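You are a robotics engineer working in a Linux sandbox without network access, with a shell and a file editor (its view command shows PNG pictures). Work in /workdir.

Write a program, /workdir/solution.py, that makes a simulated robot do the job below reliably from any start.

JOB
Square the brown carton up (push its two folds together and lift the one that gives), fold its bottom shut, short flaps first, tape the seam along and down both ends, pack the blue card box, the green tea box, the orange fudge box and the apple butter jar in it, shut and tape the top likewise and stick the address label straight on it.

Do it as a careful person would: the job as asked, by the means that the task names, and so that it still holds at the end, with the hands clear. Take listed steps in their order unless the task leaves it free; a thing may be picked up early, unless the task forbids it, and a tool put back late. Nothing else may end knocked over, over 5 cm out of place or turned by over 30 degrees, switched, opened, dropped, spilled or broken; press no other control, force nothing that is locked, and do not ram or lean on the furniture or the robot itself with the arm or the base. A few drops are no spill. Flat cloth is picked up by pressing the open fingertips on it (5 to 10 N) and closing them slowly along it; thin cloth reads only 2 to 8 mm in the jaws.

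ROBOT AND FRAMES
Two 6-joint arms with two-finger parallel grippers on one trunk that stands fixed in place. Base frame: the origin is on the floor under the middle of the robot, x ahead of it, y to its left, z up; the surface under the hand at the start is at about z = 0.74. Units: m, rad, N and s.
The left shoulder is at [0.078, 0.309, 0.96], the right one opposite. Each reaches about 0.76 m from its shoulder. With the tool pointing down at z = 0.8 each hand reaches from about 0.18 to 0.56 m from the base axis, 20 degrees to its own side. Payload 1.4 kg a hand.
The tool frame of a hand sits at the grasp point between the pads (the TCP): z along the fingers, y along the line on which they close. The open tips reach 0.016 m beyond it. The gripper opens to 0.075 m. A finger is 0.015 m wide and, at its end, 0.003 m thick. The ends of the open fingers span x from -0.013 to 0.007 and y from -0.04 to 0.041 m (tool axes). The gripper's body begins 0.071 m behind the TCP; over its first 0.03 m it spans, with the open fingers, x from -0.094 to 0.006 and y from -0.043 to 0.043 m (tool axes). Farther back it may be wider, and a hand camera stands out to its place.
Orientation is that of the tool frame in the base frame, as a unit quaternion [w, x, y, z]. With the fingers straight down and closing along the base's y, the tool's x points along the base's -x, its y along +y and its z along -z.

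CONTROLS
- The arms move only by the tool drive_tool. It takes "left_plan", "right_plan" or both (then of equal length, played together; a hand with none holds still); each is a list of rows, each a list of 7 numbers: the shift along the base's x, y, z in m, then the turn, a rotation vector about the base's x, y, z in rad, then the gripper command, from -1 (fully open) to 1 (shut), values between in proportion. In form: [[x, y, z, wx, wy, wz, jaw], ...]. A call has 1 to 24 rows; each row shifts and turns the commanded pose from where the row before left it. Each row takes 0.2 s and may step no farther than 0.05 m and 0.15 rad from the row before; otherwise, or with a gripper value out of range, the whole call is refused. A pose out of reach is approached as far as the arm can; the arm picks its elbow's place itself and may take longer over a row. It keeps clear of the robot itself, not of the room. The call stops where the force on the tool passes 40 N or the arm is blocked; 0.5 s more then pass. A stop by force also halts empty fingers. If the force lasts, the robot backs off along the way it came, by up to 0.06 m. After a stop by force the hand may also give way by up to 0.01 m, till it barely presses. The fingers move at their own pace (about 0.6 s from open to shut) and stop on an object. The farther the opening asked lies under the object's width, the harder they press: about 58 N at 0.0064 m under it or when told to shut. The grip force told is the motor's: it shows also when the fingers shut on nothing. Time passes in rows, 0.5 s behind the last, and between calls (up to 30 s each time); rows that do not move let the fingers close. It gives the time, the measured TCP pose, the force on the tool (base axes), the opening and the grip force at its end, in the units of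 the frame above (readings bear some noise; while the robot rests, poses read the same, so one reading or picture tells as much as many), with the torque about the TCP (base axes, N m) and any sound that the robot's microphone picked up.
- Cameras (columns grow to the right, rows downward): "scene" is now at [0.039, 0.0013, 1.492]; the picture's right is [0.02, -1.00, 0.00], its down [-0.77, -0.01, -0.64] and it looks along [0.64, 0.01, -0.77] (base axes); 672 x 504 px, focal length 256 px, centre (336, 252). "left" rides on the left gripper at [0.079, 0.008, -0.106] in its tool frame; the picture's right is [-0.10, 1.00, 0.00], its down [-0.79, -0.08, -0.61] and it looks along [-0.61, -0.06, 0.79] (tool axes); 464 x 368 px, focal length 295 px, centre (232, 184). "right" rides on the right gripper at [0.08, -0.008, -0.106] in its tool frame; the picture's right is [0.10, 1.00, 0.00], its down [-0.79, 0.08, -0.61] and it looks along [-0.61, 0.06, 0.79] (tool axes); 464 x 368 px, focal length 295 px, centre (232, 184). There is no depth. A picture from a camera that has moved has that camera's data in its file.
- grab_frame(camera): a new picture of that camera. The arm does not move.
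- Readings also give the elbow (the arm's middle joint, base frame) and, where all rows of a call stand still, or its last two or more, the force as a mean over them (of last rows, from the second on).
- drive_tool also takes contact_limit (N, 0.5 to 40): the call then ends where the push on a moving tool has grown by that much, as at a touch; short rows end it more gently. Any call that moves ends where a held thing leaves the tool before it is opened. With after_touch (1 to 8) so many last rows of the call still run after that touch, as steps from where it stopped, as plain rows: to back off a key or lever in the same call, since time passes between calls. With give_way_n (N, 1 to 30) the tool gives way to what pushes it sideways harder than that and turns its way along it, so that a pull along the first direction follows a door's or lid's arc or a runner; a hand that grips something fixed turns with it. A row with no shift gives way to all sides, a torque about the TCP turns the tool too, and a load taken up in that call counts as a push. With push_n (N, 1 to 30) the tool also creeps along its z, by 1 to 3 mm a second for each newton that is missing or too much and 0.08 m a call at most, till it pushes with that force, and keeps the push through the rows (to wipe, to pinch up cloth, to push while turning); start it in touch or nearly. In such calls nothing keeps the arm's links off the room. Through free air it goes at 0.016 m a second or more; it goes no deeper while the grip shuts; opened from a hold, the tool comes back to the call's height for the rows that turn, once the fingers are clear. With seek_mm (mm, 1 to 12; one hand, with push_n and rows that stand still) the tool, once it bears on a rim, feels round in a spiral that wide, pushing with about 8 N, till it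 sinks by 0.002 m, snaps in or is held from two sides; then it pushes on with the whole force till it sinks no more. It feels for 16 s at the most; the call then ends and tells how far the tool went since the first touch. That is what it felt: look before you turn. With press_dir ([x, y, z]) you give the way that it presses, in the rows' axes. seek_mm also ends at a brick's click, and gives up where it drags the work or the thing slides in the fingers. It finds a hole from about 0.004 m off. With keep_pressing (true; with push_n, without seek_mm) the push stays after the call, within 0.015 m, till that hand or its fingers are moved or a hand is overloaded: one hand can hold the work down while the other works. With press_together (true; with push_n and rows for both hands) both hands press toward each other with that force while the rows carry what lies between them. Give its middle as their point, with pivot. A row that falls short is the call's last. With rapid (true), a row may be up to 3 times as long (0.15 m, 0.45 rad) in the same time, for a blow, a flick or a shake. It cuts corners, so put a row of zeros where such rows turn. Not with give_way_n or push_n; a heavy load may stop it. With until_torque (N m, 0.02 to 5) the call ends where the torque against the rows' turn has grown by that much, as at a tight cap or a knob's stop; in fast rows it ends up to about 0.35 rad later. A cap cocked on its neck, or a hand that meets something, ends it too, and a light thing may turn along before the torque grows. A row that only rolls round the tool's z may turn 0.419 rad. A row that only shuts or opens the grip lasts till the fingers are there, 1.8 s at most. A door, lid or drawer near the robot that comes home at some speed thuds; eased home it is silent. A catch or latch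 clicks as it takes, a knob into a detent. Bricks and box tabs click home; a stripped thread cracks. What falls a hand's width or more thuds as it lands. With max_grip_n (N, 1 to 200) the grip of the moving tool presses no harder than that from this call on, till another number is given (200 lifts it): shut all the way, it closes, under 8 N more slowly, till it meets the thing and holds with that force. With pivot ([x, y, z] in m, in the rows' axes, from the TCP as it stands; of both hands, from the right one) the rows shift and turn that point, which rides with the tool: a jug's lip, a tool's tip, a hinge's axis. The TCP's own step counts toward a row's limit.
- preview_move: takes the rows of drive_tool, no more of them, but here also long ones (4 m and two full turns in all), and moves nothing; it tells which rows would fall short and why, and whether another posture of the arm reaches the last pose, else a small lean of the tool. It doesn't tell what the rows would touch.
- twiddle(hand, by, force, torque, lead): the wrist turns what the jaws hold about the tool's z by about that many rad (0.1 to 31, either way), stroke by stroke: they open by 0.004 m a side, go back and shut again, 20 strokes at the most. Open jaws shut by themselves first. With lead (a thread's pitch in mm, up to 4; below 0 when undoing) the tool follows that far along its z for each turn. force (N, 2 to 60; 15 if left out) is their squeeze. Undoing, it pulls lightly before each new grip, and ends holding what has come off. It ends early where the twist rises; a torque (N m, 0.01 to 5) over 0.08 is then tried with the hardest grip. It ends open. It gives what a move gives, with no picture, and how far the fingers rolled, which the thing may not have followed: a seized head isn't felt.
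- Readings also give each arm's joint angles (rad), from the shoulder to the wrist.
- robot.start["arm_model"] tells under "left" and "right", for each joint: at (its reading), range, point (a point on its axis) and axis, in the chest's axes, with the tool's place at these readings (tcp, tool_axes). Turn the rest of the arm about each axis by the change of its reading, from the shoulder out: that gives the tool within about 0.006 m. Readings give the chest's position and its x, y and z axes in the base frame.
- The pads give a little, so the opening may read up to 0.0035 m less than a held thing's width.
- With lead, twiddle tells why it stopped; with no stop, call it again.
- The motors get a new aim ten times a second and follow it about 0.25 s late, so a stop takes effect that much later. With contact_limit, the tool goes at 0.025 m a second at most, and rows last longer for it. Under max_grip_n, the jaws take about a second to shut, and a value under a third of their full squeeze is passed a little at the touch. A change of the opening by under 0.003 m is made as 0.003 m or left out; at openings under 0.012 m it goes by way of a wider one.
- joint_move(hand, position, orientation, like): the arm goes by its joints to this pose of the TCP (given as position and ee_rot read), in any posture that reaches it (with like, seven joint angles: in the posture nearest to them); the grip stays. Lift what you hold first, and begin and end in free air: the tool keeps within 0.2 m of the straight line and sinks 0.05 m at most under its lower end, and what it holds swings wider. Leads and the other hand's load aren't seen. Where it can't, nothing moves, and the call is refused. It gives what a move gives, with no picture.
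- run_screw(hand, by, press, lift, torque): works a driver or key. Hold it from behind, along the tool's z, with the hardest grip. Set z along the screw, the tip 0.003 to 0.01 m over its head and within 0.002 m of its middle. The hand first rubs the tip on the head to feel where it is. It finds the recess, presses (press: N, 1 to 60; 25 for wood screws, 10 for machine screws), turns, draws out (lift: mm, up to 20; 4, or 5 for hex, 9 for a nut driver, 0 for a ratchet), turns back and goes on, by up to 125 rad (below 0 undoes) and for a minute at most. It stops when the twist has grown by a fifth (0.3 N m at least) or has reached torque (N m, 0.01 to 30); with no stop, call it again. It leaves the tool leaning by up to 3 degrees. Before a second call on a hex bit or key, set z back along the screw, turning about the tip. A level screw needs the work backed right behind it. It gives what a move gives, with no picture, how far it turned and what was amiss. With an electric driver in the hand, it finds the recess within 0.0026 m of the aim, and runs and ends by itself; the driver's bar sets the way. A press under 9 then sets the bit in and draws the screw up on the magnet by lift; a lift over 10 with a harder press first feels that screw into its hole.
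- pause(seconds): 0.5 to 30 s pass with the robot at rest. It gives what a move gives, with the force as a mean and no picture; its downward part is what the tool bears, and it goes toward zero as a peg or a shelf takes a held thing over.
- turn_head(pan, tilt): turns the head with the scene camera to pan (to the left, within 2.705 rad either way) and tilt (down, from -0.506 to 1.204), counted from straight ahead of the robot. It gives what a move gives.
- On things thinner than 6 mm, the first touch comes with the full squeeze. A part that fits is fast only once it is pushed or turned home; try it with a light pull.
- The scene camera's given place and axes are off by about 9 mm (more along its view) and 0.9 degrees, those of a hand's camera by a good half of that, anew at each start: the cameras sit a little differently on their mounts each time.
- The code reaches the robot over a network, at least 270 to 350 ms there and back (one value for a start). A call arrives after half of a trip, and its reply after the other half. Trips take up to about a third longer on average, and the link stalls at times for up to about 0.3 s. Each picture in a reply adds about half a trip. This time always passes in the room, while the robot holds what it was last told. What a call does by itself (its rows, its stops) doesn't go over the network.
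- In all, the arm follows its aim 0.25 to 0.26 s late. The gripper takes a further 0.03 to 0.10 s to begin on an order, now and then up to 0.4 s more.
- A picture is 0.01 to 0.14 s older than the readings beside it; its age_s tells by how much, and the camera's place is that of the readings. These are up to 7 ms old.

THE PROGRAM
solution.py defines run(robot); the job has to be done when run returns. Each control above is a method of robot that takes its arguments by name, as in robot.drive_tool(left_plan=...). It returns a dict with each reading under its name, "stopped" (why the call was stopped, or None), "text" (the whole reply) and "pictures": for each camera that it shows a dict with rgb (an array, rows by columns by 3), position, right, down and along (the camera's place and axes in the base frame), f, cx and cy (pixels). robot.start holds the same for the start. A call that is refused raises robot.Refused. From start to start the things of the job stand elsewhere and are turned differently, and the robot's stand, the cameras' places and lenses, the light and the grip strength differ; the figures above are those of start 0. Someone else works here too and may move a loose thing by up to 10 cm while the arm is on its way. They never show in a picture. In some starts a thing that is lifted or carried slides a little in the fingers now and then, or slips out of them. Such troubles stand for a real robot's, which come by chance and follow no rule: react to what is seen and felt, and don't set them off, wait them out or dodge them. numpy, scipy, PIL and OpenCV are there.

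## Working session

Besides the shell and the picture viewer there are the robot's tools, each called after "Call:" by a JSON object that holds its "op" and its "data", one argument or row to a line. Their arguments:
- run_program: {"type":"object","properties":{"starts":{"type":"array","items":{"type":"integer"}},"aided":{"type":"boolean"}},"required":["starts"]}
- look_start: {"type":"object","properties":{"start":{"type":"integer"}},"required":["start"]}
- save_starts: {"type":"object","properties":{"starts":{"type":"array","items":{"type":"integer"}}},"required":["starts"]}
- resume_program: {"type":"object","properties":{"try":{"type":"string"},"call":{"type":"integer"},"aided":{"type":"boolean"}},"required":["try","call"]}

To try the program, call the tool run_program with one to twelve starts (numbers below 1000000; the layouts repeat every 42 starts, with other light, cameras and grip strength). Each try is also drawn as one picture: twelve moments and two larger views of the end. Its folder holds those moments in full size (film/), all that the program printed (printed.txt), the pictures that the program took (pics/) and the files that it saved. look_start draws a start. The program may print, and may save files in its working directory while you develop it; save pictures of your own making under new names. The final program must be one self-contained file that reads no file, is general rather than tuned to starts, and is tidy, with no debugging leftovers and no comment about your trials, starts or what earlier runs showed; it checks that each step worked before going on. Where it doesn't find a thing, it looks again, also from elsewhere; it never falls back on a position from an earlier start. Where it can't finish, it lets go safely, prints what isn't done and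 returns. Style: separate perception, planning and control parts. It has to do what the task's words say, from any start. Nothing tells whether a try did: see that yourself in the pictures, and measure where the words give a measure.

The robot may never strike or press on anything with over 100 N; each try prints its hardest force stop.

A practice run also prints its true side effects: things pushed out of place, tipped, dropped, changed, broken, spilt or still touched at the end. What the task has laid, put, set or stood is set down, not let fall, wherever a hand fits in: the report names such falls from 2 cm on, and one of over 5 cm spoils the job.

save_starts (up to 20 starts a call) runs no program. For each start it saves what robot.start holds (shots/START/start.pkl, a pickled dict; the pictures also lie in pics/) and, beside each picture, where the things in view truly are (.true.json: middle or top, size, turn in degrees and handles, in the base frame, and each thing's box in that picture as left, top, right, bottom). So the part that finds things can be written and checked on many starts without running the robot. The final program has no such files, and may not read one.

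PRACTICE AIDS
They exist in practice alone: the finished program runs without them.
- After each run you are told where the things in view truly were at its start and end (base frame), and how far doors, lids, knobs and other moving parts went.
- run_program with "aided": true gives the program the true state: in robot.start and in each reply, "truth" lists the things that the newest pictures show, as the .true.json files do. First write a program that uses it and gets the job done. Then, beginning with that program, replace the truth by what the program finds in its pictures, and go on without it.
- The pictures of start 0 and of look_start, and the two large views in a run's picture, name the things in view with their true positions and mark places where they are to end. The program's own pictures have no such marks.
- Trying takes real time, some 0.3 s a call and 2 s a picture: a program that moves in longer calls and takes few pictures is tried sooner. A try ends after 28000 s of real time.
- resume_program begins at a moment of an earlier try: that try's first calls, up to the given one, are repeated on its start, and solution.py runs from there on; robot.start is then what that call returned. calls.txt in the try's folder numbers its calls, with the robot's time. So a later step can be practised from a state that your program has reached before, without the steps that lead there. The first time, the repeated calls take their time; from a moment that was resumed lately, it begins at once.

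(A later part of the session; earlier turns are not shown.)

View /workdir/v/a.png

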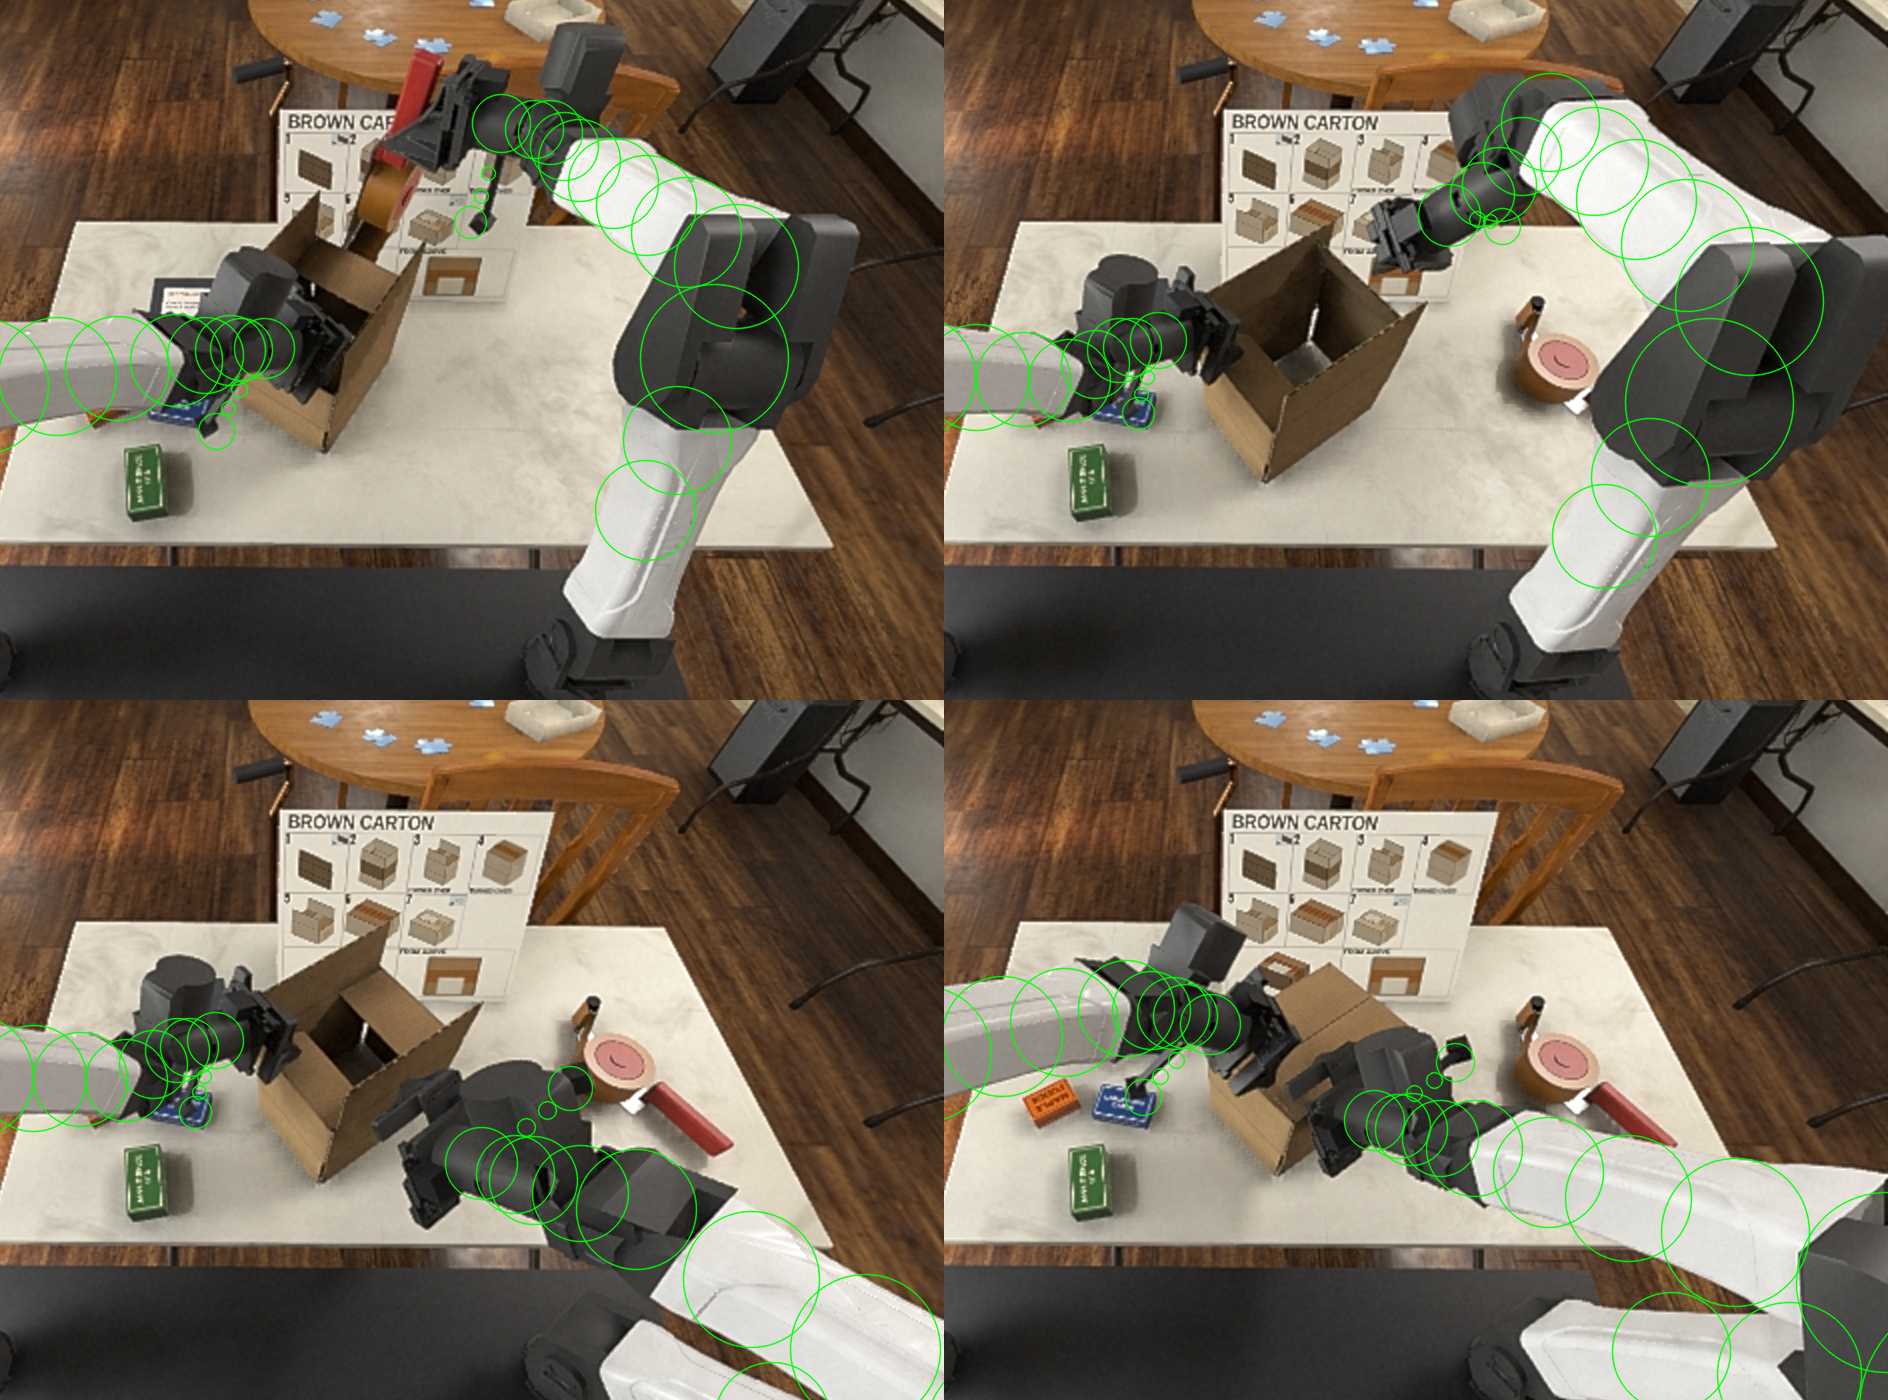

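```bash
cd /workdir && cat > t_arm.py <<'E'
import sys,core
from dv import *
from core import *
ims=[]
for a in sys.argv[1:]:
  run,n,side=a.split(':'); a=LEFT if side=='l' else RIGHT
  for s,L in logs(run):
    for e in L:
        if e['n']==int(n):
            v,S=view_of(e); z=4; im=cv2.resize(e['pic']['rgb'],None,fx=z,fy=z,interpolation=cv2.INTER_CUBIC); im=np.uint8(255*(im/255)**.6)
            _,_,P,A=a.chain(joints(e,a)); top=A[4]*a.side; ac=A[3]; F=Frame(P[4],np.c_[np.cross(ac,top),ac,top])
            for h in (.035,.092): cv2.polylines(im,[np.int32((v.project(F.place(disc(.032,h)))+.5)*z)],True,(0,255,0),1,cv2.LINE_AA)
            u,w=np.int32(v.project(P[4])*z); im=np.pad(im,((250,250),(250,250),(0,0))); ims.append(im[w:w+420,u+30:u+470])
mont(ims,4)
E
python t_arm.py 067:251:r 067:251:l 068:166:r 068:193:r 068:227:l 068:134:r 069:244:r 068:145:l
```

```text
(no output)
```

View /workdir/v/a.png

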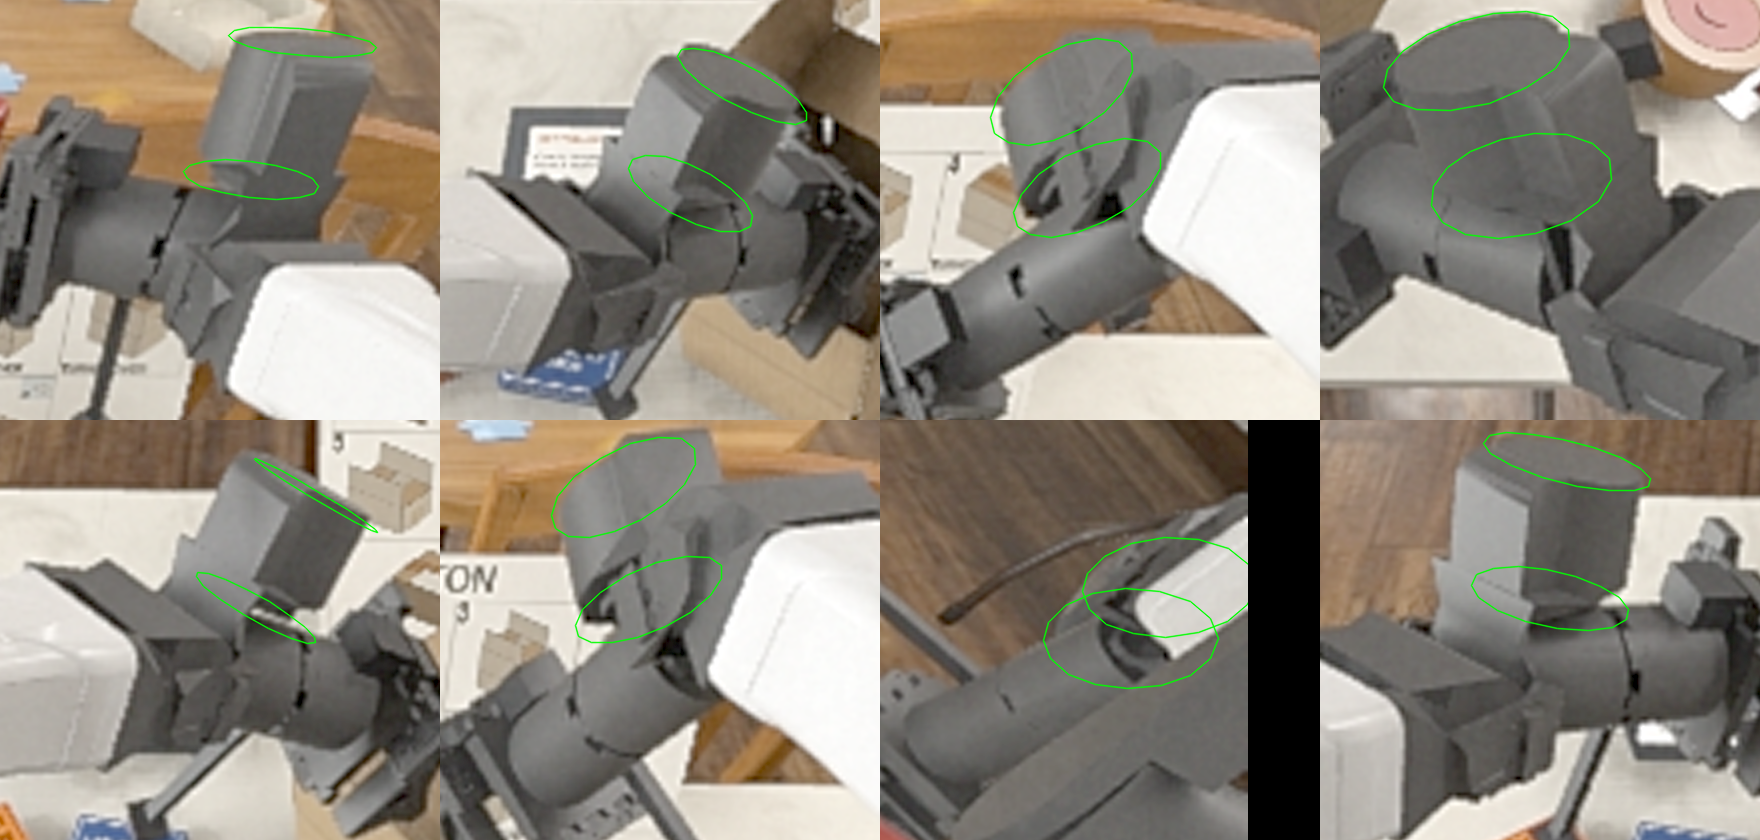

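```bash
cd /workdir && cat > ed.py <<'E'
def sub(f,a,b,n=1):
    f='/workdir/'+f if '/' in f or f.endswith('.py') else __import__('glob').glob('/workdir/src/%s_*.py'%f)[0]
    s=open(f).read(); assert s.count(a)>=1,(f,a); assert n!=1 or s.count(a)==1,('many',f,a); open(f,'w').write(s.replace(a,b))
def between(f,a,b,new):
    """replace from the start of a up to (not including) b"""
    f='/workdir/'+f if '/' in f or f.endswith('.py') else __import__('glob').glob('/workdir/src/%s_*.py'%f)[0]
    s=open(f).read(); assert s.count(a)==1,(f,a,s.count(a)); i=s.index(a); j=s.index(b,i+1) if b else len(s); open(f,'w').write(s[:i]+new+s[j:])
E
python - <<'E'
from ed import *
sub('20','''        links = [wrist, (wrist + knuckle) / 2, knuckle, elbow]
''','''        top = self.side * axes[..., 4, :]
        links = [wrist, (wrist + knuckle) / 2, knuckle, elbow, elbow + bow,
                 wrist + 0.04 * top, wrist + 0.07 * top, 0.75 * wrist + 0.25 * knuckle + 0.06 * top]
''')
sub('20','''np.r_[carried[:, 3], 0.035, 0.035, 0.04, 0.05, [0.04] * 6])''','''np.r_[carried[:, 3], self.RADII])''')
sub('20','''    PARKED = V(-1.5''','''    RADII = V(0.032, 0.035, 0.04, 0.062, 0.05, 0.033, 0.036, 0.03, *[0.04] * 6)
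    PARKED = V(-1.5''')
sub('50','len(radii) - 10]','-len(Arm.RADII)]')
sub('why.py','d[len(HAND):-10]','d[len(HAND):-14]'); sub('why.py',"b<len(ra)-10 else 'link%d'%(b-len(ra)+10)","b<len(ra)-14 else 'link%d'%(b-len(ra)+14)")
sub('30','''and how it has slid, tipped and swung from the grasp that was meant."""''','''and how it has slid and tipped from the grasp that was meant."""''')
sub('30','''    swung: float = 0.0
''','')
sub('30',' @ Rz(-self.swung)','')
sub('40','dict(slid=0.005, tipped=3, swung=1.5)','dict(slid=0.005, tipped=3)')
E
python build.py; export OMP_NUM_THREADS=1; (timeout 500 python t_map.py close1:28,34 tape1:28,34 tumble:28,34 raise3:0,10 > /tmp/a.txt &  timeout 500 python t_map.py pack:10,22,34 close2:28,34 label:22,34 raise1:0,10 sq:0 > /tmp/b.txt; wait); cat /tmp/a.txt /tmp/b.txt
```

```text
close1 yaws (28, 34) y [-0.04 -0.07 -0.1  -0.13 -0.16 -0.19 -0.22 -0.25]
0.33  l# l# l# l# l# 21 r. r. | l# l# l# l# 20 r. r. r. |
0.36  l# l# l# l# l# 17 r. r. | l# l# l# 13 17 r. r. r. |
0.39  l# l# l# l# 12 16 19 r. | l# l# 11 12 14 18 r. r. |
0.42  l# 12 l# 11 12 12 14 18 | 10  9  8  7 10 12 17 r. |
0.45  12 11  9  8  7  8 10 12 |  9  8  7  8  9 10 12 14 |
0.48  13 10  8  7  8 10 10 14 | r. 11 11 11 10 12 13 18 |
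0.51  r. r. r. r. r. r. r. r. | r. r. r. r. r. r. r. r. |
0.04 s each
tape1 yaws (28, 34) y [-0.04 -0.07 -0.1  -0.13 -0.16 -0.19 -0.22 -0.25]
0.33  r# r# r# r# r# r# r# r# | r# r# r# r# r# r# r#  4 |
0.36  r# r# r# r# r#  8  6  4 | r# r# r# r# r# r#  8  2 |
0.39  r# 11  8  4  4  2  2  2 | r# r#  7  7  4  2  2  2 |
0.42  l#  8  4  3  3  3  2  3 |  7  4  2  2  2  2  2  2 |
0.45  l# l# l#  3  4  4  5  7 |  5 l#  3  2  2  2  2  2 |
0.48  l# l# l# l# l# l# l# l# | l# l#  3  3  2  2  4  8 |
0.51  l# l# l# l# l# l# l# l# | l#  7 l#  7  6 l# l# l# |
0.02 s each
tumble yaws (28, 34) y [-0.04 -0.07 -0.1  -0.13 -0.16 -0.19 -0.22 -0.25]
0.33   3  3  3  4  4  4  8 r# |  3  3  4  4  4  6 10 r. |
0.36   3  3  3  4  4  7 r# r# |  3  3  4  4  4 10 r# r. |
0.39   3  3  3  4  4  9 r# r# |  3  3  4  4  5 r# r# r. |
0.42   3  3  3  4  4 r# r# r# |  3  4  4  4  6 r# r# r. |
0.45   3  3  4  4  5 r# r# r# |  4  4  4  4  7 r# r# r. |
0.48   3  3  4  4  6 r# r# r# |  4  4  4  4  8 r# r# r. |
0.51   3  4  4  4  5  8 r# r# |  4  4  4  4  6 r# r# r. |
0.02 s each
raise3 yaws (0, 10) y [-0.04 -0.07 -0.1  -0.13 -0.16 -0.19 -0.22 -0.25]
0.33  r# r# r#  9 10  7  7  8 | r#  9  9  7  7  7 r. r. |
0.36   3  3  4  5  6  4  5  4 |  8  5  5  4  4  3 r. r. |
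0.39   1  1  1  2  2  2  1  2 |  3  3  2  2  2  2  4 r. |
0.42   1  1  1  1  1  1  1  1 |  1  1  1  1  1  1  2  4 |
0.45   1  1  1  1  1  1  1  1 |  1  1  1  1  1  1  1  2 |
0.48   1  1  1  1  1  1  1  1 |  1  1  1  1  1  1  1  1 |
0.51   1  1  1  1  1  1  1  1 |  1  1  1  1  1  1  1  1 |
0.02 s each
pack yaws (10, 22, 34) y [-0.04 -0.07 -0.1  -0.13 -0.16 -0.19 -0.22 -0.25]
0.33  r. r. r. r# r# r# r# r# | r. r. r. r# r# r# r# r# | r. r. r. r# r# r# r# r# |
0.36  r. r. r# r# r# r# r# r# | r. r. r# r# r# r# r# r# | r. r. r# r# r# r# r# r# |
0.39  r# r# r# r# r# r# r# r# | r# r# r# r# r# r# r# r# | r# r# r# r# r# r# r# r# |
0.42  r. r# r# r# r# r# r# r# | r. r# r# r# r# r# r# r# | r. r# r# r# r# r# r# r# |
0.45  r. r. r# r# r# r# r# r# | r. r. r# r# r# r# r# r# | r. r. r# r# r# r# r# r# |
0.48  r. r. r. r# r# r# r# r# | r. r. r. r# r# r# r# r# | r. r. r. r# r# r# r# r# |
0.51  r. r. r. r. r# r# r# r# | r. r. r. r. r# r# r# r# | r. r. r. r. r# r# r# r# |
0.00 s each
close2 yaws (28, 34) y [-0.04 -0.07 -0.1  -0.13 -0.16 -0.19 -0.22 -0.25]
0.33  l# l# l# l# l# r. r. r. | l# l# l# l# r# r. r. r. |
0.36  l# l# l# l# l# r# r. r. | l# l# l# r# r# r. r. r. |
0.39  l# l# l# l# r# r# r# r. | l# l# 16 16 18 22 r. r. |
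0.42  l# l# l# 14 14 14 16 19 | l# 13 13 12 14 14 18 r. |
0.45  l# l# l#  9  9  8  9 11 | l#  9  9  8  8  9 10 13 |
0.48  10 l#  9  8  8  7  8 10 |  7  7  9  8  7 10 10 12 |
0.51   9  8  7  7  7  8  9 13 |  8  7  7  7  8 11 11 13 |
0.05 s each
label yaws (22, 34) y [-0.04 -0.07 -0.1  -0.13 -0.16 -0.19 -0.22 -0.25]
0.33  16 12  4  4  4  4  4  4 | 10 10  4  4  4  4  4  4 |
0.36  15 15  5  4  4  4  4  4 | 10 10  5  4  4  4  4  4 |
0.39  16 15  5  4  4  4  4  4 | 10 10  6  4  4  4  4  4 |
0.42  l# 17  4  4  3  3  3  3 | 10 10  6  4  4  4  4  4 |
0.45  l# l#  4  3  3  3  3  3 | 15 11  4  4  3  3  4  4 |
0.48  l#  4  4  3  3  3  3  3 | 15  5  4  3  3  3  3  3 |
0.51  l#  4  4  3  3  3  3  3 | 16  4  4  3  3  3  3  3 |
0.01 s each
raise1 yaws (0, 10) y [-0.04 -0.07 -0.1  -0.13 -0.16 -0.19 -0.22 -0.25]
0.33  r. r. r. r. r. r. r. r. | r. r. r. r. r. r. r. r. |
0.36   3  3  4  6 r. r. r. r. | r. r. r. r. r. r. r. r. |
0.39   1  1  1  2  3  3  5  7 |  3  3  6 r. r. r. r. r. |
0.42   1  1  1  1  1  2  2  2 |  1  1  2  3  4  6  6 r. |
0.45   1  1  1  1  1  1  1  2 |  1  1  1  1  1  2  3  4 |
0.48   1  1  1  1  1  1  1  1 |  1  1  1  1  1  1  2  4 |
0.51   1  1  1  1  1  1  1  1 |  1  1  1  1  1  1  1  2 |
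0.01 s each
sq yaws (0,) y [-0.04 -0.07 -0.1  -0.13 -0.16 -0.19 -0.22 -0.25]
0.33  l# l# l# l# l# l# l# l# |
0.36  l# l# l# l# l# l# l# l# |
0.39  l# l# l# l# l# l# l# l# |
0.42  r# r# r#  4  5  5  6  8 |
0.45   5  5  5  3  3  3  5  5 |
0.48   3  3  6  6  7  8 r#  4 |
0.51   4  4  4  5  8 r#  3  4 |
0.02 s each
```

```bash
cd /workdir
python - <<'E'
from ed import *
sub('40','''def find_held_gun(''','''def has_moved(view, scene, thing):
    """Whether what can be seen of a thing speaks against its being where it was."""
    evidence = carton_evidence(view, scene) if isinstance(thing, Carton) else 2 * likeness(view, thing) - 1
    fit = Fit(view, evidence, [thing])
    refit = fit.refine([thing], PLACE, stiffness=0.004 * cv2.countNonZero(fit.outline(thing)) / fit.zoom ** 2, rounds=3)
    return fit.quality(thing)[0], length(refit.points() - thing.points()).max()


def find_held_gun(''')
E
python build.py; cat > t_conf.py <<'E'
import sys,core
from dv import *
from core import *
rnd=np.random.default_rng(0)
for run in sys.argv[1:]:
 for s,L in logs(run):
  for e in L:
    if 'state' not in e: continue
    v,S=view_of(e)
    if not S or not S.carton or e['camera']!='scene': continue
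    c,res=true_carton(e['T'],S.carton)
    if c is None or res>.008: continue
    b=replace(S.carton,x=c.x-.005,y=c.y+.002,yaw=c.yaw)
    o=[has_moved(v,S,replace(b,x=b.x+d*np.cos(a),y=b.y+d*np.sin(a))) for d in(0,.015,.015,.03,.1) for a in [rnd.uniform(0,7)]]
    print(run,e['n'],e['note'][:12],' '.join('%5.2f %2.0f |'%(q,m*1000) for q,m in o))
E
timeout 500 python t_conf.py 067 068 2>&1 | head -70
```

```text
067 68 square the c  0.91  5 |  0.86 14 |  0.83 20 |  0.74 34 |  0.24 125 |
067 72 square the c  0.51  3 |  0.46 12 |  0.47 14 |  0.37 30 |  0.20 111 |
067 95 square the c  0.62 30 |  0.68 20 |  0.69 20 |  0.67 16 |  0.55 21 |
067 105 square the c  0.82  5 |  0.78 17 |  0.73 16 |  0.67 28 |  0.26 46 |
067 106 stand it bot  0.86  3 |  0.76 18 |  0.80 13 |  0.67 27 |  0.07 65 |
067 110 stand it bot  0.61  6 |  0.53 18 |  0.54 18 |  0.47 27 |  0.02 65 |
067 127 stand it bot  0.75 11 |  0.67 20 |  0.64 18 |  0.68 22 |  0.05 66 |
067 128 fold the bot  0.81  2 |  0.73 16 |  0.75 14 |  0.66 27 |  0.23 49 |
067 131 fold the bot  0.80  5 |  0.73 15 |  0.72 15 |  0.65 28 |  0.21 62 |
067 134 fold the bot  0.78  5 |  0.68 15 |  0.70 14 |  0.59 29 |  0.47 35 |
067 137 fold the bot  0.81  1 |  0.70 15 |  0.75 14 |  0.64 28 |  0.21 56 |
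067 141 fold the bot  0.48  0 |  0.44 12 |  0.46 10 |  0.33 29 |  0.10 44 |
067 142 fold the bot  0.49  0 |  0.42 14 |  0.44 15 |  0.36 28 |  0.04 50 |
067 145 fold the bot  0.53  4 |  0.46 16 |  0.48 14 |  0.44 20 |  0.06 42 |
067 157 fold the bot  0.40  0 |  0.36 12 |  0.36 11 |  0.31 26 | -0.03 44 |
067 159 fold the bot  0.40  0 |  0.37 11 |  0.36 13 |  0.32 25 |  0.00 44 |
067 162 fold the bot  0.62  8 |  0.56 13 |  0.56 19 |  0.62 11 |  0.09 61 |
067 165 fold the bot  0.69  7 |  0.68 11 |  0.63 16 |  0.49 29 |  0.25 72 |
067 175 fold the bot  0.62  1 |  0.53 13 |  0.55 15 |  0.51 23 |  0.06 59 |
067 184 fold the bot  0.58  2 |  0.48 14 |  0.48 16 |  0.45 26 |  0.34 49 |
067 188 fold the bot  0.68  2 |  0.62 12 |  0.66 14 |  0.51 30 |  0.19 58 |
067 190 fold the bot  0.63  2 |  0.59 11 |  0.56 16 |  0.49 31 |  0.30 37 |
067 192 fold the bot  0.57  2 |  0.51 15 |  0.55 12 |  0.44 28 |  0.28 34 |
067 204 fold the bot  0.46  6 |  0.41 14 |  0.40 14 |  0.40 20 |  0.08 83 |
067 206 fold the bot  0.47  3 |  0.46 10 |  0.40 15 |  0.38 20 |  0.05 31 |
067 209 fold the bot  0.62  6 |  0.56 15 |  0.51 18 |  0.43 30 |  0.14 68 |
067 211 fold the bot  0.53 12 |  0.54  7 |  0.50 17 |  0.48 18 |  0.03 68 |
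067 213 fold the bot  0.50 10 |  0.47 17 |  0.50  9 |  0.37 30 |  0.10 35 |
067 225 fold the bot  0.23 10 |  0.23 13 |  0.19 18 |  0.14 28 | -0.05 36 |
067 227 fold the bot  0.22  9 |  0.17 19 |  0.19 17 |  0.17 20 | -0.01 33 |
067 230 fold the bot  0.28  7 |  0.25 13 |  0.24 21 |  0.20 22 | -0.03 62 |
067 233 tape the bot  0.38  6 |  0.32 18 |  0.32 20 |  0.27 27 |  0.01 56 |
067 235 tape the bot  0.38  8 |  0.34 11 |  0.34 14 |  0.24 31 |  0.07 48 |
067 240 tape the bot  0.38  8 |  0.30 18 |  0.33 17 |  0.26 29 | -0.18 72 |
067 244 tape the bot  0.37  7 |  0.31 17 |  0.30 16 |  0.23 30 |  0.07 35 |
067 251 tape the bot  0.35  5 |  0.32 12 |  0.29 15 |  0.24 27 |  0.05 61 |
067 252 tape the bot  0.35  5 |  0.27 17 |  0.28 18 |  0.23 26 | -0.03 47 |
067 258 tape the bot  0.36  5 |  0.32 15 |  0.31 14 |  0.23 28 | -0.23 57 |
067 264 tape the bot  0.37  3 |  0.32 13 |  0.32 12 |  0.23 31 | -0.08 61 |
067 271 tape the bot  0.36  6 |  0.32 12 |  0.35 10 |  0.23 30 | -0.23 57 |
067 274 tape the bot  0.52  2 |  0.43 15 |  0.46 13 |  0.34 29 | -0.03 63 |
068 128 fold the bot  0.81  2 |  0.74 15 |  0.74 15 |  0.63 28 |  0.25 62 |
068 131 fold the bot  0.80  5 |  0.74 16 |  0.72 14 |  0.68 28 |  0.12 71 |
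068 134 fold the bot  0.77  5 |  0.73 14 |  0.71 15 |  0.64 27 |  0.43 51 |
068 137 fold the bot  0.81  1 |  0.70 15 |  0.72 15 |  0.62 30 |  0.38 44 |
068 141 fold the bot  0.49  0 |  0.44 13 |  0.42 14 |  0.38 26 |  0.08 36 |
068 142 fold the bot  0.49  0 |  0.44 14 |  0.44 13 |  0.42 21 |  0.03 50 |
068 145 fold the bot  0.54  3 |  0.48 16 |  0.52 10 |  0.43 25 |  0.14 38 |
068 158 fold the bot  0.44  4 |  0.40 14 |  0.43  8 |  0.33 27 |  0.20 41 |
068 160 fold the bot  0.42  5 |  0.39 10 |  0.39 13 |  0.33 25 |  0.18 34 |
068 163 fold the bot  0.62 10 |  0.57 17 |  0.55 16 |  0.60 14 |  0.01 69 |
068 166 fold the bot  0.68 12 |  0.66 12 |  0.60 18 |  0.59 22 |  0.37 46 |
068 176 fold the bot  0.63  2 |  0.59 14 |  0.62 13 |  0.45 27 |  0.16 41 |
068 185 fold the bot  0.61  0 |  0.53 15 |  0.51 14 |  0.47 24 |  0.15 48 |
068 189 fold the bot  0.72  2 |  0.66 15 |  0.62 14 |  0.58 30 |  0.41 50 |
068 191 fold the bot  0.70  0 |  0.65 13 |  0.63 15 |  0.54 28 |  0.15 55 |
068 193 fold the bot  0.66  0 |  0.62 13 |  0.60 13 |  0.51 29 |  0.26 54 |
068 205 fold the bot  0.47  3 |  0.43 12 |  0.43 14 |  0.38 28 |  0.13 39 |
068 207 fold the bot  0.47  3 |  0.43 15 |  0.43 13 |  0.36 22 |  0.06 54 |
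068 212 fold the bot  0.55  2 |  0.51 13 |  0.52 12 |  0.41 31 |  0.16 48 |
068 225 fold the bot  0.26  6 |  0.25 15 |  0.24 18 |  0.17 31 |  0.09 28 |
068 227 fold the bot  0.26  2 |  0.25 13 |  0.22 17 |  0.23 22 | -0.09 62 |
068 230 fold the bot  0.46  2 |  0.41 13 |  0.43 14 |  0.33 26 |  0.11 42 |
```

```bash
cd /workdir && cat > t_conf2.py <<'E'
import sys,core
from dv import *
from core import *
rnd=np.random.default_rng(0); ims=[]
for run in sys.argv[1:]:
 for s,L in logs(run):
  for e in L:
    if e['camera']=='scene' and not(run=='067' and e['n'] in(235,)): continue
    if 'state' not in e: print('no state',run,e['n'],list(e)[:0]); continue
    v,S=view_of(e); sh=[]
    for like in [*GOODS,Gun(0,0,0),Feeder(0,0,0)]:
        b=true_thing(e['T'],like)
        if not b or length(b.frame.origin[:2]-v.origin[:2])>(.25 if e['camera']!='scene' else 9): continue
        o=[has_moved(v,S,replace(b,x=b.x+d*np.cos(a),y=b.y+d*np.sin(a))) for d in(0,.015,.015,.03,.1) for a in [rnd.uniform(0,7)]]
        print(run,s,e['n'],e['camera'],like.name[:6],' '.join('%5.2f %2.0f |'%(q,m*1000) for q,m in o)); sh.append((b,(0,255,0)))
    if e['camera']!='scene': ims.append(overlay(v,e['pic']['rgb'],sh,1))
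mont(ims[:12],4)
E
timeout 500 python t_conf2.py 055 067 058 2>&1 | head -70; ls runs | tr '\n' ' '
```

```text
no state 055 8 []
no state 055 12 []
no state 055 15 []
no state 055 21 []
no state 055 24 []
no state 055 28 []
no state 055 31 []
no state 055 36 []
no state 055 39 []
no state 055 43 []
no state 055 46 []
no state 055 52 []
no state 055 56 []
no state 055 61 []
no state 055 64 []
no state 055 68 []
no state 055 71 []
no state 055 75 []
no state 055 81 []
no state 055 85 []
no state 055 88 []
no state 055 92 []
no state 055 95 []
no state 055 99 []
no state 055 8 []
no state 055 12 []
no state 055 16 []
no state 055 21 []
no state 055 24 []
no state 055 29 []
no state 055 32 []
no state 055 37 []
no state 055 40 []
no state 055 46 []
no state 055 49 []
no state 055 53 []
no state 055 56 []
no state 055 60 []
no state 055 63 []
no state 055 67 []
no state 055 70 []
no state 055 74 []
no state 055 81 []
no state 055 86 []
no state 055 89 []
no state 055 93 []
no state 055 96 []
no state 055 101 []
no state 055 8 []
no state 055 14 []
no state 055 17 []
no state 055 21 []
no state 055 24 []
no state 055 28 []
no state 055 31 []
no state 055 35 []
no state 055 38 []
no state 055 43 []
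no state 055 46 []
no state 055 50 []
no state 055 53 []
no state 055 57 []
no state 055 60 []
no state 055 64 []
no state 055 67 []
no state 055 71 []
no state 055 78 []
no state 055 83 []
no state 055 87 []
no state 055 92 []
004_start1 005_start11 006_start11 007_start11 008_start11 009_start11 010_start11 011_start11 012_start11 013_start11 014_start11 015_start11 016_start11 017_start11 018_start11 019_start11 020_start11 021_start11 022_start11 023_start11 024_start19 025_start19 026_start19 027_start19 028_start19 029_start19 030_start19 031_start19 032_start19 033_start19 034_start19 035_start19 036_start19 037_start19 038_start19 039_start19 040_start19 041_start19 042_start19 043_start19 044_start19 045_start19 046_start19 047_start19 048_start19 049_start19 050_start19 051_start19 052_start19 053_start19 054_start10 054_start12 054_start17 054_start21 054_start22 054_start27 054_start29 054_start32 054_start36 054_start41 054_start6 054_start7 055_start17 055_start22 055_start36 055_start6 056_start12 056_start17 056_start22 056_start29 056_start32 056_start36 057_start17 058_start19 059_start19 060_start19 061_start19 062_start19 063_start19 064_start19 065_start19 066_start19 067_start19 068_start19 069_start19 
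```

```bash
cd /workdir && python - <<'E'
from ed import *
between('40','def has_moved(','def find_held_gun(','''def has_moved(view, scene, thing, most=0.014):
    """Whether what can be seen of a thing speaks against its being where it was."""
    evidence = carton_evidence(view, scene) if isinstance(thing, Carton) else 2 * likeness(view, thing) - 1
    fit = Fit(view, evidence, [thing])
    area = cv2.countNonZero(fit.outline(thing)) / fit.zoom ** 2
    refit = fit.refine([thing], PLACE, stiffness=0.004 * area, rounds=3)
    return fit.quality(thing)[0] < -0.15 or length(refit.points() - thing.points()).max() > most


''')
between('75','    def confirm(',None,'''    def confirm(self, thing, arm=None):
        """Make sure, with the hands at it, that a thing has not been moved; by a hand's camera if one is named."""
        if has_moved(self.hand_view(arm), self.scene, thing, 0.018) if arm else has_moved(self.view(), self.scene, thing):
            raise Setback(f'the {thing.name} has been moved')

    def gun_grasp(self, before):
        """The right tool's frame in that of the gun that it holds."""
        gun = find_held_gun(self.view(), before, HeldGun(self.driver.pose(RIGHT), GUN_GRASP))
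        if not gun:
            raise Setback('the tape gun is not to be seen in the hand')
        return gun.grasp


''')
sub('75','''in which the robot and what it holds count as not seen."""''','''in which the robot counts as not seen."""''')
sub('75',', self.driver.gap(arm), self.driver.key[arm].held))',', self.driver.gap(arm)))')
sub('dv.py',",S['key'][a].held))","))")
sub('60','''GUN_GRASP = Frame(''','''def plan_holding(carton, room):
    """The left hand presses down the long flaps, which have sprung back."""
    askew, left_by = choices((0, -15, 15, -30), (-48, -40, -56))
    path = Path(LEFT, vectors(-0.002, 0.06, V(0.085, 0.05, 0.002)), Rz(askew) @ tilted(0, left_by, -90), HOLD_GAP,
                downward([0, 0, 17])).within(carton.rim)
    return choose((askew / 20) ** 2 + ((left_by + 48) / 12) ** 2, (room.touching(*carton.boxes()[:4]), path))


GUN_GRASP = Frame(''')
sub('60','phase((-wall - 0.04, 0.03, 0, 0, 0), (-wall - 0.03','phase((-wall - 0.035, 0.03, 0, 0, 0), (-wall - 0.03')
sub('65','''SHUT = dict(near=90.0, right=90.0, far=90.0, left=90.0)
''','''SHUT = dict(near=90.0, right=90.0, far=90.0, left=90.0)
SPRUNG = dict(SHUT, near=53.0, far=53.0)
''')
sub('80','''        self.way_back = {} ''','''        self.holding = False                    # whether the left hand holds the flaps down
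        self.way_back = {} ''')
sub('80','''        driver = self.driver
        for arm in (RIGHT, LEFT):
            for action''','''        driver = self.driver
        if self.holding:
            self.holding, self.scene.carton = False, replace(self.scene.carton, **SPRUNG)
        for arm in (RIGHT, LEFT):
            for action''')
sub('80','''        self.eye.confirm(thing, arm)
        driver.follow(take, step=0.012''','''        self.eye.confirm(thing, arm if isinstance(thing, Good) else None)
        driver.follow(take, step=0.012''')
sub('80','self.eye.confirm(gun, RIGHT)','self.eye.confirm(gun)')
sub('80','''        self.gun_home = self.gun_home or scene.gun
        target = plan_gun_parking(scene, self.places)[0]
        if target is not scene.gun:
            self.slide_gun(target)
''','''        self.gun_home = self.gun_home or scene.gun
        self.park_gun()

    def park_gun(self):
        gun = self.scene.gun = self.eye.thing(self.scene.gun)
        target = plan_gun_parking(self.scene, self.places)[0]
        if target is not gun:
            self.slide_gun(target)
''')
sub('80','''        scene.carton = replace(scene.carton, far=90)
''','''        self.holding, scene.carton = True, replace(scene.carton, far=90)
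''')
between('80','    def tape(self):','        for path, pressing in ((wall','''    def hold_flaps(self):
        """Get the gun ready and press the folded flaps down again."""
        scene = self.scene
        self.park()
        self.park_gun()
        carton = self.look(scene.carton, replace(scene.carton, **SHUT))
        hold, = plan_holding(carton, self.room(carton))
        self.go(hold)
        self.eye.confirm(carton)
        self.driver.follow(hold[:2], step=0.012)
        self.driver.settle(LEFT)
        self.driver.follow(hold[2:], step=0.004, every=3, steer=[LEFT], guard=0.03)
        self.holding, scene.carton = True, replace(carton, **SHUT)

    def tape(self):
        driver, scene = self.driver, self.scene
        if not self.holding:
            self.hold_flaps()
        self.park(RIGHT)
        view = self.eye.view()
        carton, gun = self.eye.carton([scene.carton], view), self.eye.thing(scene.gun, view)
        scene.gun = gun
        take, lift = plan_gun_lift(gun, self.room(gun))
        room = self.room(gun, carton)
        showing = plan_taping(carton, GUN_GRASP, room).paths[0]
        self.pick_up(gun, take, lift, Gun.HANDLE, 200)
        driver.travel(showing, self.room(gun))
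        approach, wall, corner, first, second, over, down, leave, press = plan_taping(carton, self.eye.gun_grasp(view), room)
        driver.follow(approach, step=0.012, every=3, steer=[RIGHT])
        self.eye.confirm(carton)
''')
sub('80','''        driver.relax(LEFT)
        driver.back_off(LEFT)
''','''        self.holding = False
        driver.relax(LEFT)
        driver.back_off(LEFT)
''')
sub('e_job.py','''        Eye.confirm(s,thing,arm)
        if isinstance(thing,Carton):
            t,e=true_carton(ROBOT.truth,thing)
            if t: print(' c',brief(t),'res%.0f'%(e*1000) if e>.004 else '')
''','''        try: Eye.confirm(s,thing,arm); moved=False
        except Setback: moved=True
        t,e=true_carton(ROBOT.truth,thing) if isinstance(thing,Carton) else (true_thing(ROBOT.truth,thing),0)
        if moved or t and t.apart(thing)>.006: print(' c',ROBOT.n,thing.name[:6],'MOVED' if moved else '',diff(t,thing),'res%.0f'%(e*1000) if e>.004 else '')
        if (moved if not(ORACLE and t) else t.apart(thing)>.014): raise Setback('moved')
    def gun_grasp(s,before):
        g=Eye.gun_grasp(s,before); print(' grasp',(g.origin-GUN_GRASP.origin)[0]*1000//1,np.degrees(turn_between(GUN_GRASP.axes,g.axes)[1])//1); return g
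''')
sub('e_job.py','''        job,errors=loads(base64.b64decode(CHECK[2])); job.skip=CHECK[0]
''','''        job,errors=loads(base64.b64decode(CHECK[2])); job.skip=CHECK[0]
        for k,v in vars(DevJob(ROBOT)).items(): job.__dict__.setdefault(k,v)
        for k,v in vars(DevEye(job.driver)).items(): job.eye.__dict__.setdefault(k,v)
        exec(FIX)
''')
sub('src/hook.py',"FINE=''","FINE=''; FIX=''")
sub('e_job.py',"if d.load[RIGHT] and 'red tape gun' in T:","if d.load[RIGHT] and 'red tape gun' in T and d.key[RIGHT].spot[0]>.1:")
E
python build.py && python - <<'E'
import core,why
from dv import *
from core import *
core.ROBOT=None
job,err=loads(pickle.load(open('runs/068_start19/checks.pkl','rb'))['tape the bottom'][1])
S=job.scene; c=V(.54,-.66,0)+Rz(67)@V(.1405,-.0495,0); S.gun=Gun(c[0],c[1],67); print(S.gun,S.table)
try: t,p=plan_gun_parking(S,job.places); print(t,p.cost)
except Setback as e:
    print(e); why.on(); plan_gun_slide(S.gun,Gun(.62,-.55,32),S.room(S.gun))
E
```

```text
Traceback (most recent call last):
  File "<stdin>", line 5, in <module>
  File "/workdir/core.py", line 2394, in loads
    return U(io.BytesIO(zlib.decompress(blob))).load()
           ~~~~~~~~~~~~~~~~~~~~~~~~~~~~~~~~~~~~~~~~~^^
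  File "/workdir/core.py", line 2393, in persistent_load
    def persistent_load(s,k): return globals()[k]
                                     ~~~~~~~~~^^^
KeyError: 'DevJob'
```

```bash
cd /workdir && cat >> dv.py <<'E'
def check(run,step):
    """the job as it stood at a checkpoint"""
    import core as c
    c.ROBOT=None; c.DevJob=type('DevJob',(c.Job,),{}); c.DevEye=type('DevEye',(c.Eye,),{})
    C=pickle.load(open(sorted(glob.glob('/workdir/runs/%s*'%run))[-1]+'/checks.pkl','rb')); k,=[k for k in C if k.startswith(step)]
    job,err=c.loads(C[k][1])
    for a,x in zip(c.ARMS,err): a.errors=x
    return job
E
python - <<'E'
import core,why
from dv import *
from core import *
job=check('068','tape the b')
S=job.scene; c=V(.54,-.66,0)+Rz(67)@V(.1405,-.0495,0); S.gun=Gun(c[0],c[1],67); print(S.gun,S.table)
try: t,p=plan_gun_parking(S,job.places); print(t,p.cost)
except Setback as e:
    print(e); why.on(); plan_gun_slide(S.gun,Gun(.62,-.55,32),S.room(S.gun))
E
```

```text
Gun(x=np.float64(0.6404627137986388), y=np.float64(-0.5500102589501512), yaw=67) Table(x=np.float64(0.2132857662881129), y=np.float64(-0.19964236919504158), yaw=np.float64(-0.19833710821702966))
the place is too near the table's edge
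right no reach: best variant 0 phase 0 key 0 margin -1.17 [-0.8  1.3  0.2  1.6  1.4 -1.9]Traceback (most recent call last):
  File "<stdin>", line 6, in <module>
  File "/workdir/core.py", line 1638, in plan_gun_parking
    return cheapest([(-2, gun)] + options, parking)
  File "/workdir/core.py", line 1116, in cheapest
    raise trouble
  File "/workdir/core.py", line 1110, in cheapest
    plans.append((option, planner(option) + Plan(cost=cost)))
                          ~~~~~~~^^^^^^^^
  File "/workdir/core.py", line 1632, in parking
    resting(scene.table, target.frame.place(np.array([NIL, Gun.ROLL, Gun.CENTRE])), 0.04)
    ~~~~~~~^^^^^^^^^^^^^^^^^^^^^^^^^^^^^^^^^^^^^^^^^^^^^^^^^^^^^^^^^^^^^^^^^^^^^^^^^^^^^^
  File "/workdir/core.py", line 1564, in resting
    raise Setback('the place is too near the table\'s edge')
core.Setback: the place is too near the table's edge

During handling of the above exception, another exception occurred:

Traceback (most recent call last):
  File "<stdin>", line 8, in <module>
  File "/workdir/core.py", line 1411, in plan_gun_slide
    return (choose(0 * roll, (room.touching(*gun.boxes()[1:]), grasping(RIGHT, gun.frame, grasp, GUN_GAP, 0.09, 0)),
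            ~~~~~~^^^^^^^^^^^^^^^^^^^^^^^^^^^^^^^^^^^^^^^^^^^^^^^^^^^^^^^^^^^^^^^^^^^^^^^^^^^^^^^^^^^^^^^^^^^^^^^^^^
  File "/workdir/why.py", line 10, in explain
    print(arm.name,'no reach: best variant',i,'phase',k,'key',j,'margin %.2f'%m[i],q[j].round(2)); return _choose(costs,*phases)
                                                                                                          ~~~~~~~^^^^^^^^^^^^^^^
  File "/workdir/core.py", line 1093, in choose
    raise Setback(f'the {arm.name} hand has no {"room" if order else "reach"} for the move')
core.Setback: the right hand has no reach for the move
```

```bash
cd /workdir && python - <<'E'
from ed import *
sub('60','''def plan_taping(''','''def plan_gun_pull(gun, room):
    """Reach over the handle of a gun that is too far off and draw it nearer."""
    lean, askew = choices((20, 30, 40, 50), (0, -15, 15))
    handle = gun.handle().at(0.03, 0, 0)
    side = -np.sign(gun.frame.local(RIGHT.root)[1])
    turn = Rz(heading(handle - RIGHT.root) + askew) @ tilted(lean)
    across = side * (0.012 + 0.04 * sind(lean) / cosd(lean) + V(0.014, 0.014, -0.05, -0.035, -0.035))
    path = Path(RIGHT, handle + gun.frame.along(0, across, V(0.06, -0.018, -0.018, -0.018, 0.06)), turn)
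    return choose((lean / 30) ** 2 + (askew / 20) ** 2, (room.touching(*gun.boxes()), path[:, :2]), (room, path[:, 2:]))


def plan_taping(''')
sub('60',"roll, lean = choices((0, 180), (10, 22))","roll, lean = choices((0, 180), (10, 22, 35))")
sub('60',"return (choose(0 * roll, (room","return (choose((lean / 30) ** 2, (room")
between('80','    def park_gun(self):','    # ---- Erecting','''    def park_gun(self):
        driver, scene = self.driver, self.scene
        for _ in range(4):
            self.park()
            gun = scene.gun = self.eye.thing(scene.gun)
            try:
                target = plan_gun_parking(scene, self.places)[0]
            except Setback:
                behind, pull = plan_gun_pull(gun, self.room(gun))
                self.go(behind)
                self.eye.confirm(gun)
                driver.follow(behind, step=0.012, every=4, steer=[RIGHT], guard=0.02)
                driver.follow(pull, step=0.008)
            else:
                return None if target is gun else self.slide_gun(target)
        raise Setback('the tape gun is out of reach')

''')
E
python build.py && python - <<'E'
import core,why
from dv import *
from core import *
job=check('068','tape the b')
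S=job.scene; c=V(.54,-.66,0)+Rz(67)@V(.1405,-.0495,0); S.gun=Gun(c[0],c[1],67)
why.on(); p=plan_gun_pull(S.gun,S.room(S.gun)); print(p.cost,np.int32(p.paths[0].points*1000),np.int32(p.paths[1].points*1000),S.gun.handle().origin.round(3))
E
python build.py e_job.py 068 "tape the b" "PEEK='tape'" "STOP='lay it on its side'" TRIES=2 "FIX='job.holding=True'"
```

```text
right no reach: best variant 9 phase 0 key 0 margin 0.01 [-0.7  1.3  0.5  0.4  1.6  0. ]
resume 068_start19 call 230 88632Traceback (most recent call last):
  File "<stdin>", line 6, in <module>
  File "/workdir/core.py", line 1425, in plan_gun_pull
    return choose((lean / 30) ** 2 + (askew / 20) ** 2, (room.touching(*gun.boxes()), path[:, :2]), (room, path[:, 2:]))
  File "/workdir/why.py", line 10, in explain
    print(arm.name,'no reach: best variant',i,'phase',k,'key',j,'margin %.2f'%m[i],q[j].round(2)); return _choose(costs,*phases)
                                                                                                          ~~~~~~~^^^^^^^^^^^^^^^
  File "/workdir/core.py", line 1093, in choose
    raise Setback(f'the {arm.name} hand has no {"room" if order else "reach"} for the move')
core.Setback: the right hand has no reach for the move
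```

```bash
cd /workdir && python - <<'E'
from ed import *
between('60','    across = side * (0.012','    return choose((lean / 30) ** 2 + (askew / 20)','''    across = side * (0.012 + sind(lean) / cosd(lean) * V(-0.01, 0.024, 0.024, 0.024, -0.01)
                     + V(0.014, 0.014, -0.05, -0.038, -0.038))
    path = Path(RIGHT, handle + gun.frame.along(0, across, V(0.045, -0.008, -0.008, -0.008, 0.045)), turn)
''')
E
python build.py && python - <<'E'
import core,why
from dv import *
from core import *
job=check('068','tape the b')
S=job.scene; c=V(.54,-.66,0)+Rz(67)@V(.1405,-.0495,0); S.gun=Gun(c[0],c[1],67)
why.on(); p=plan_gun_pull(S.gun,S.room(S.gun)); print(p.cost,np.int32(p.paths[0].points*1000),np.int32(p.paths[1].points*1000),S.gun.handle().origin.round(3))
E
python build.py e_job.py 068 "tape the b" "PEEK='tape'" "STOP='lay it on its side'" TRIES=2 "FIX='job.holding=True'"
```

```text
right variant [50. 15.] of 3 own 3.3 margin 0.19 (ph 0) phase 0 key 1 0.01 ('touch', 3) [-0.   0.  -0.1]
6.207693587241163 [[ 543 -731  814]
 [ 580 -746  761]] [[ 521 -721  761]
 [ 533 -726  761]
 [ 495 -710  814]] [ 0.5 -0.8  0.8]
resume 068_start19 call 230 88632
```

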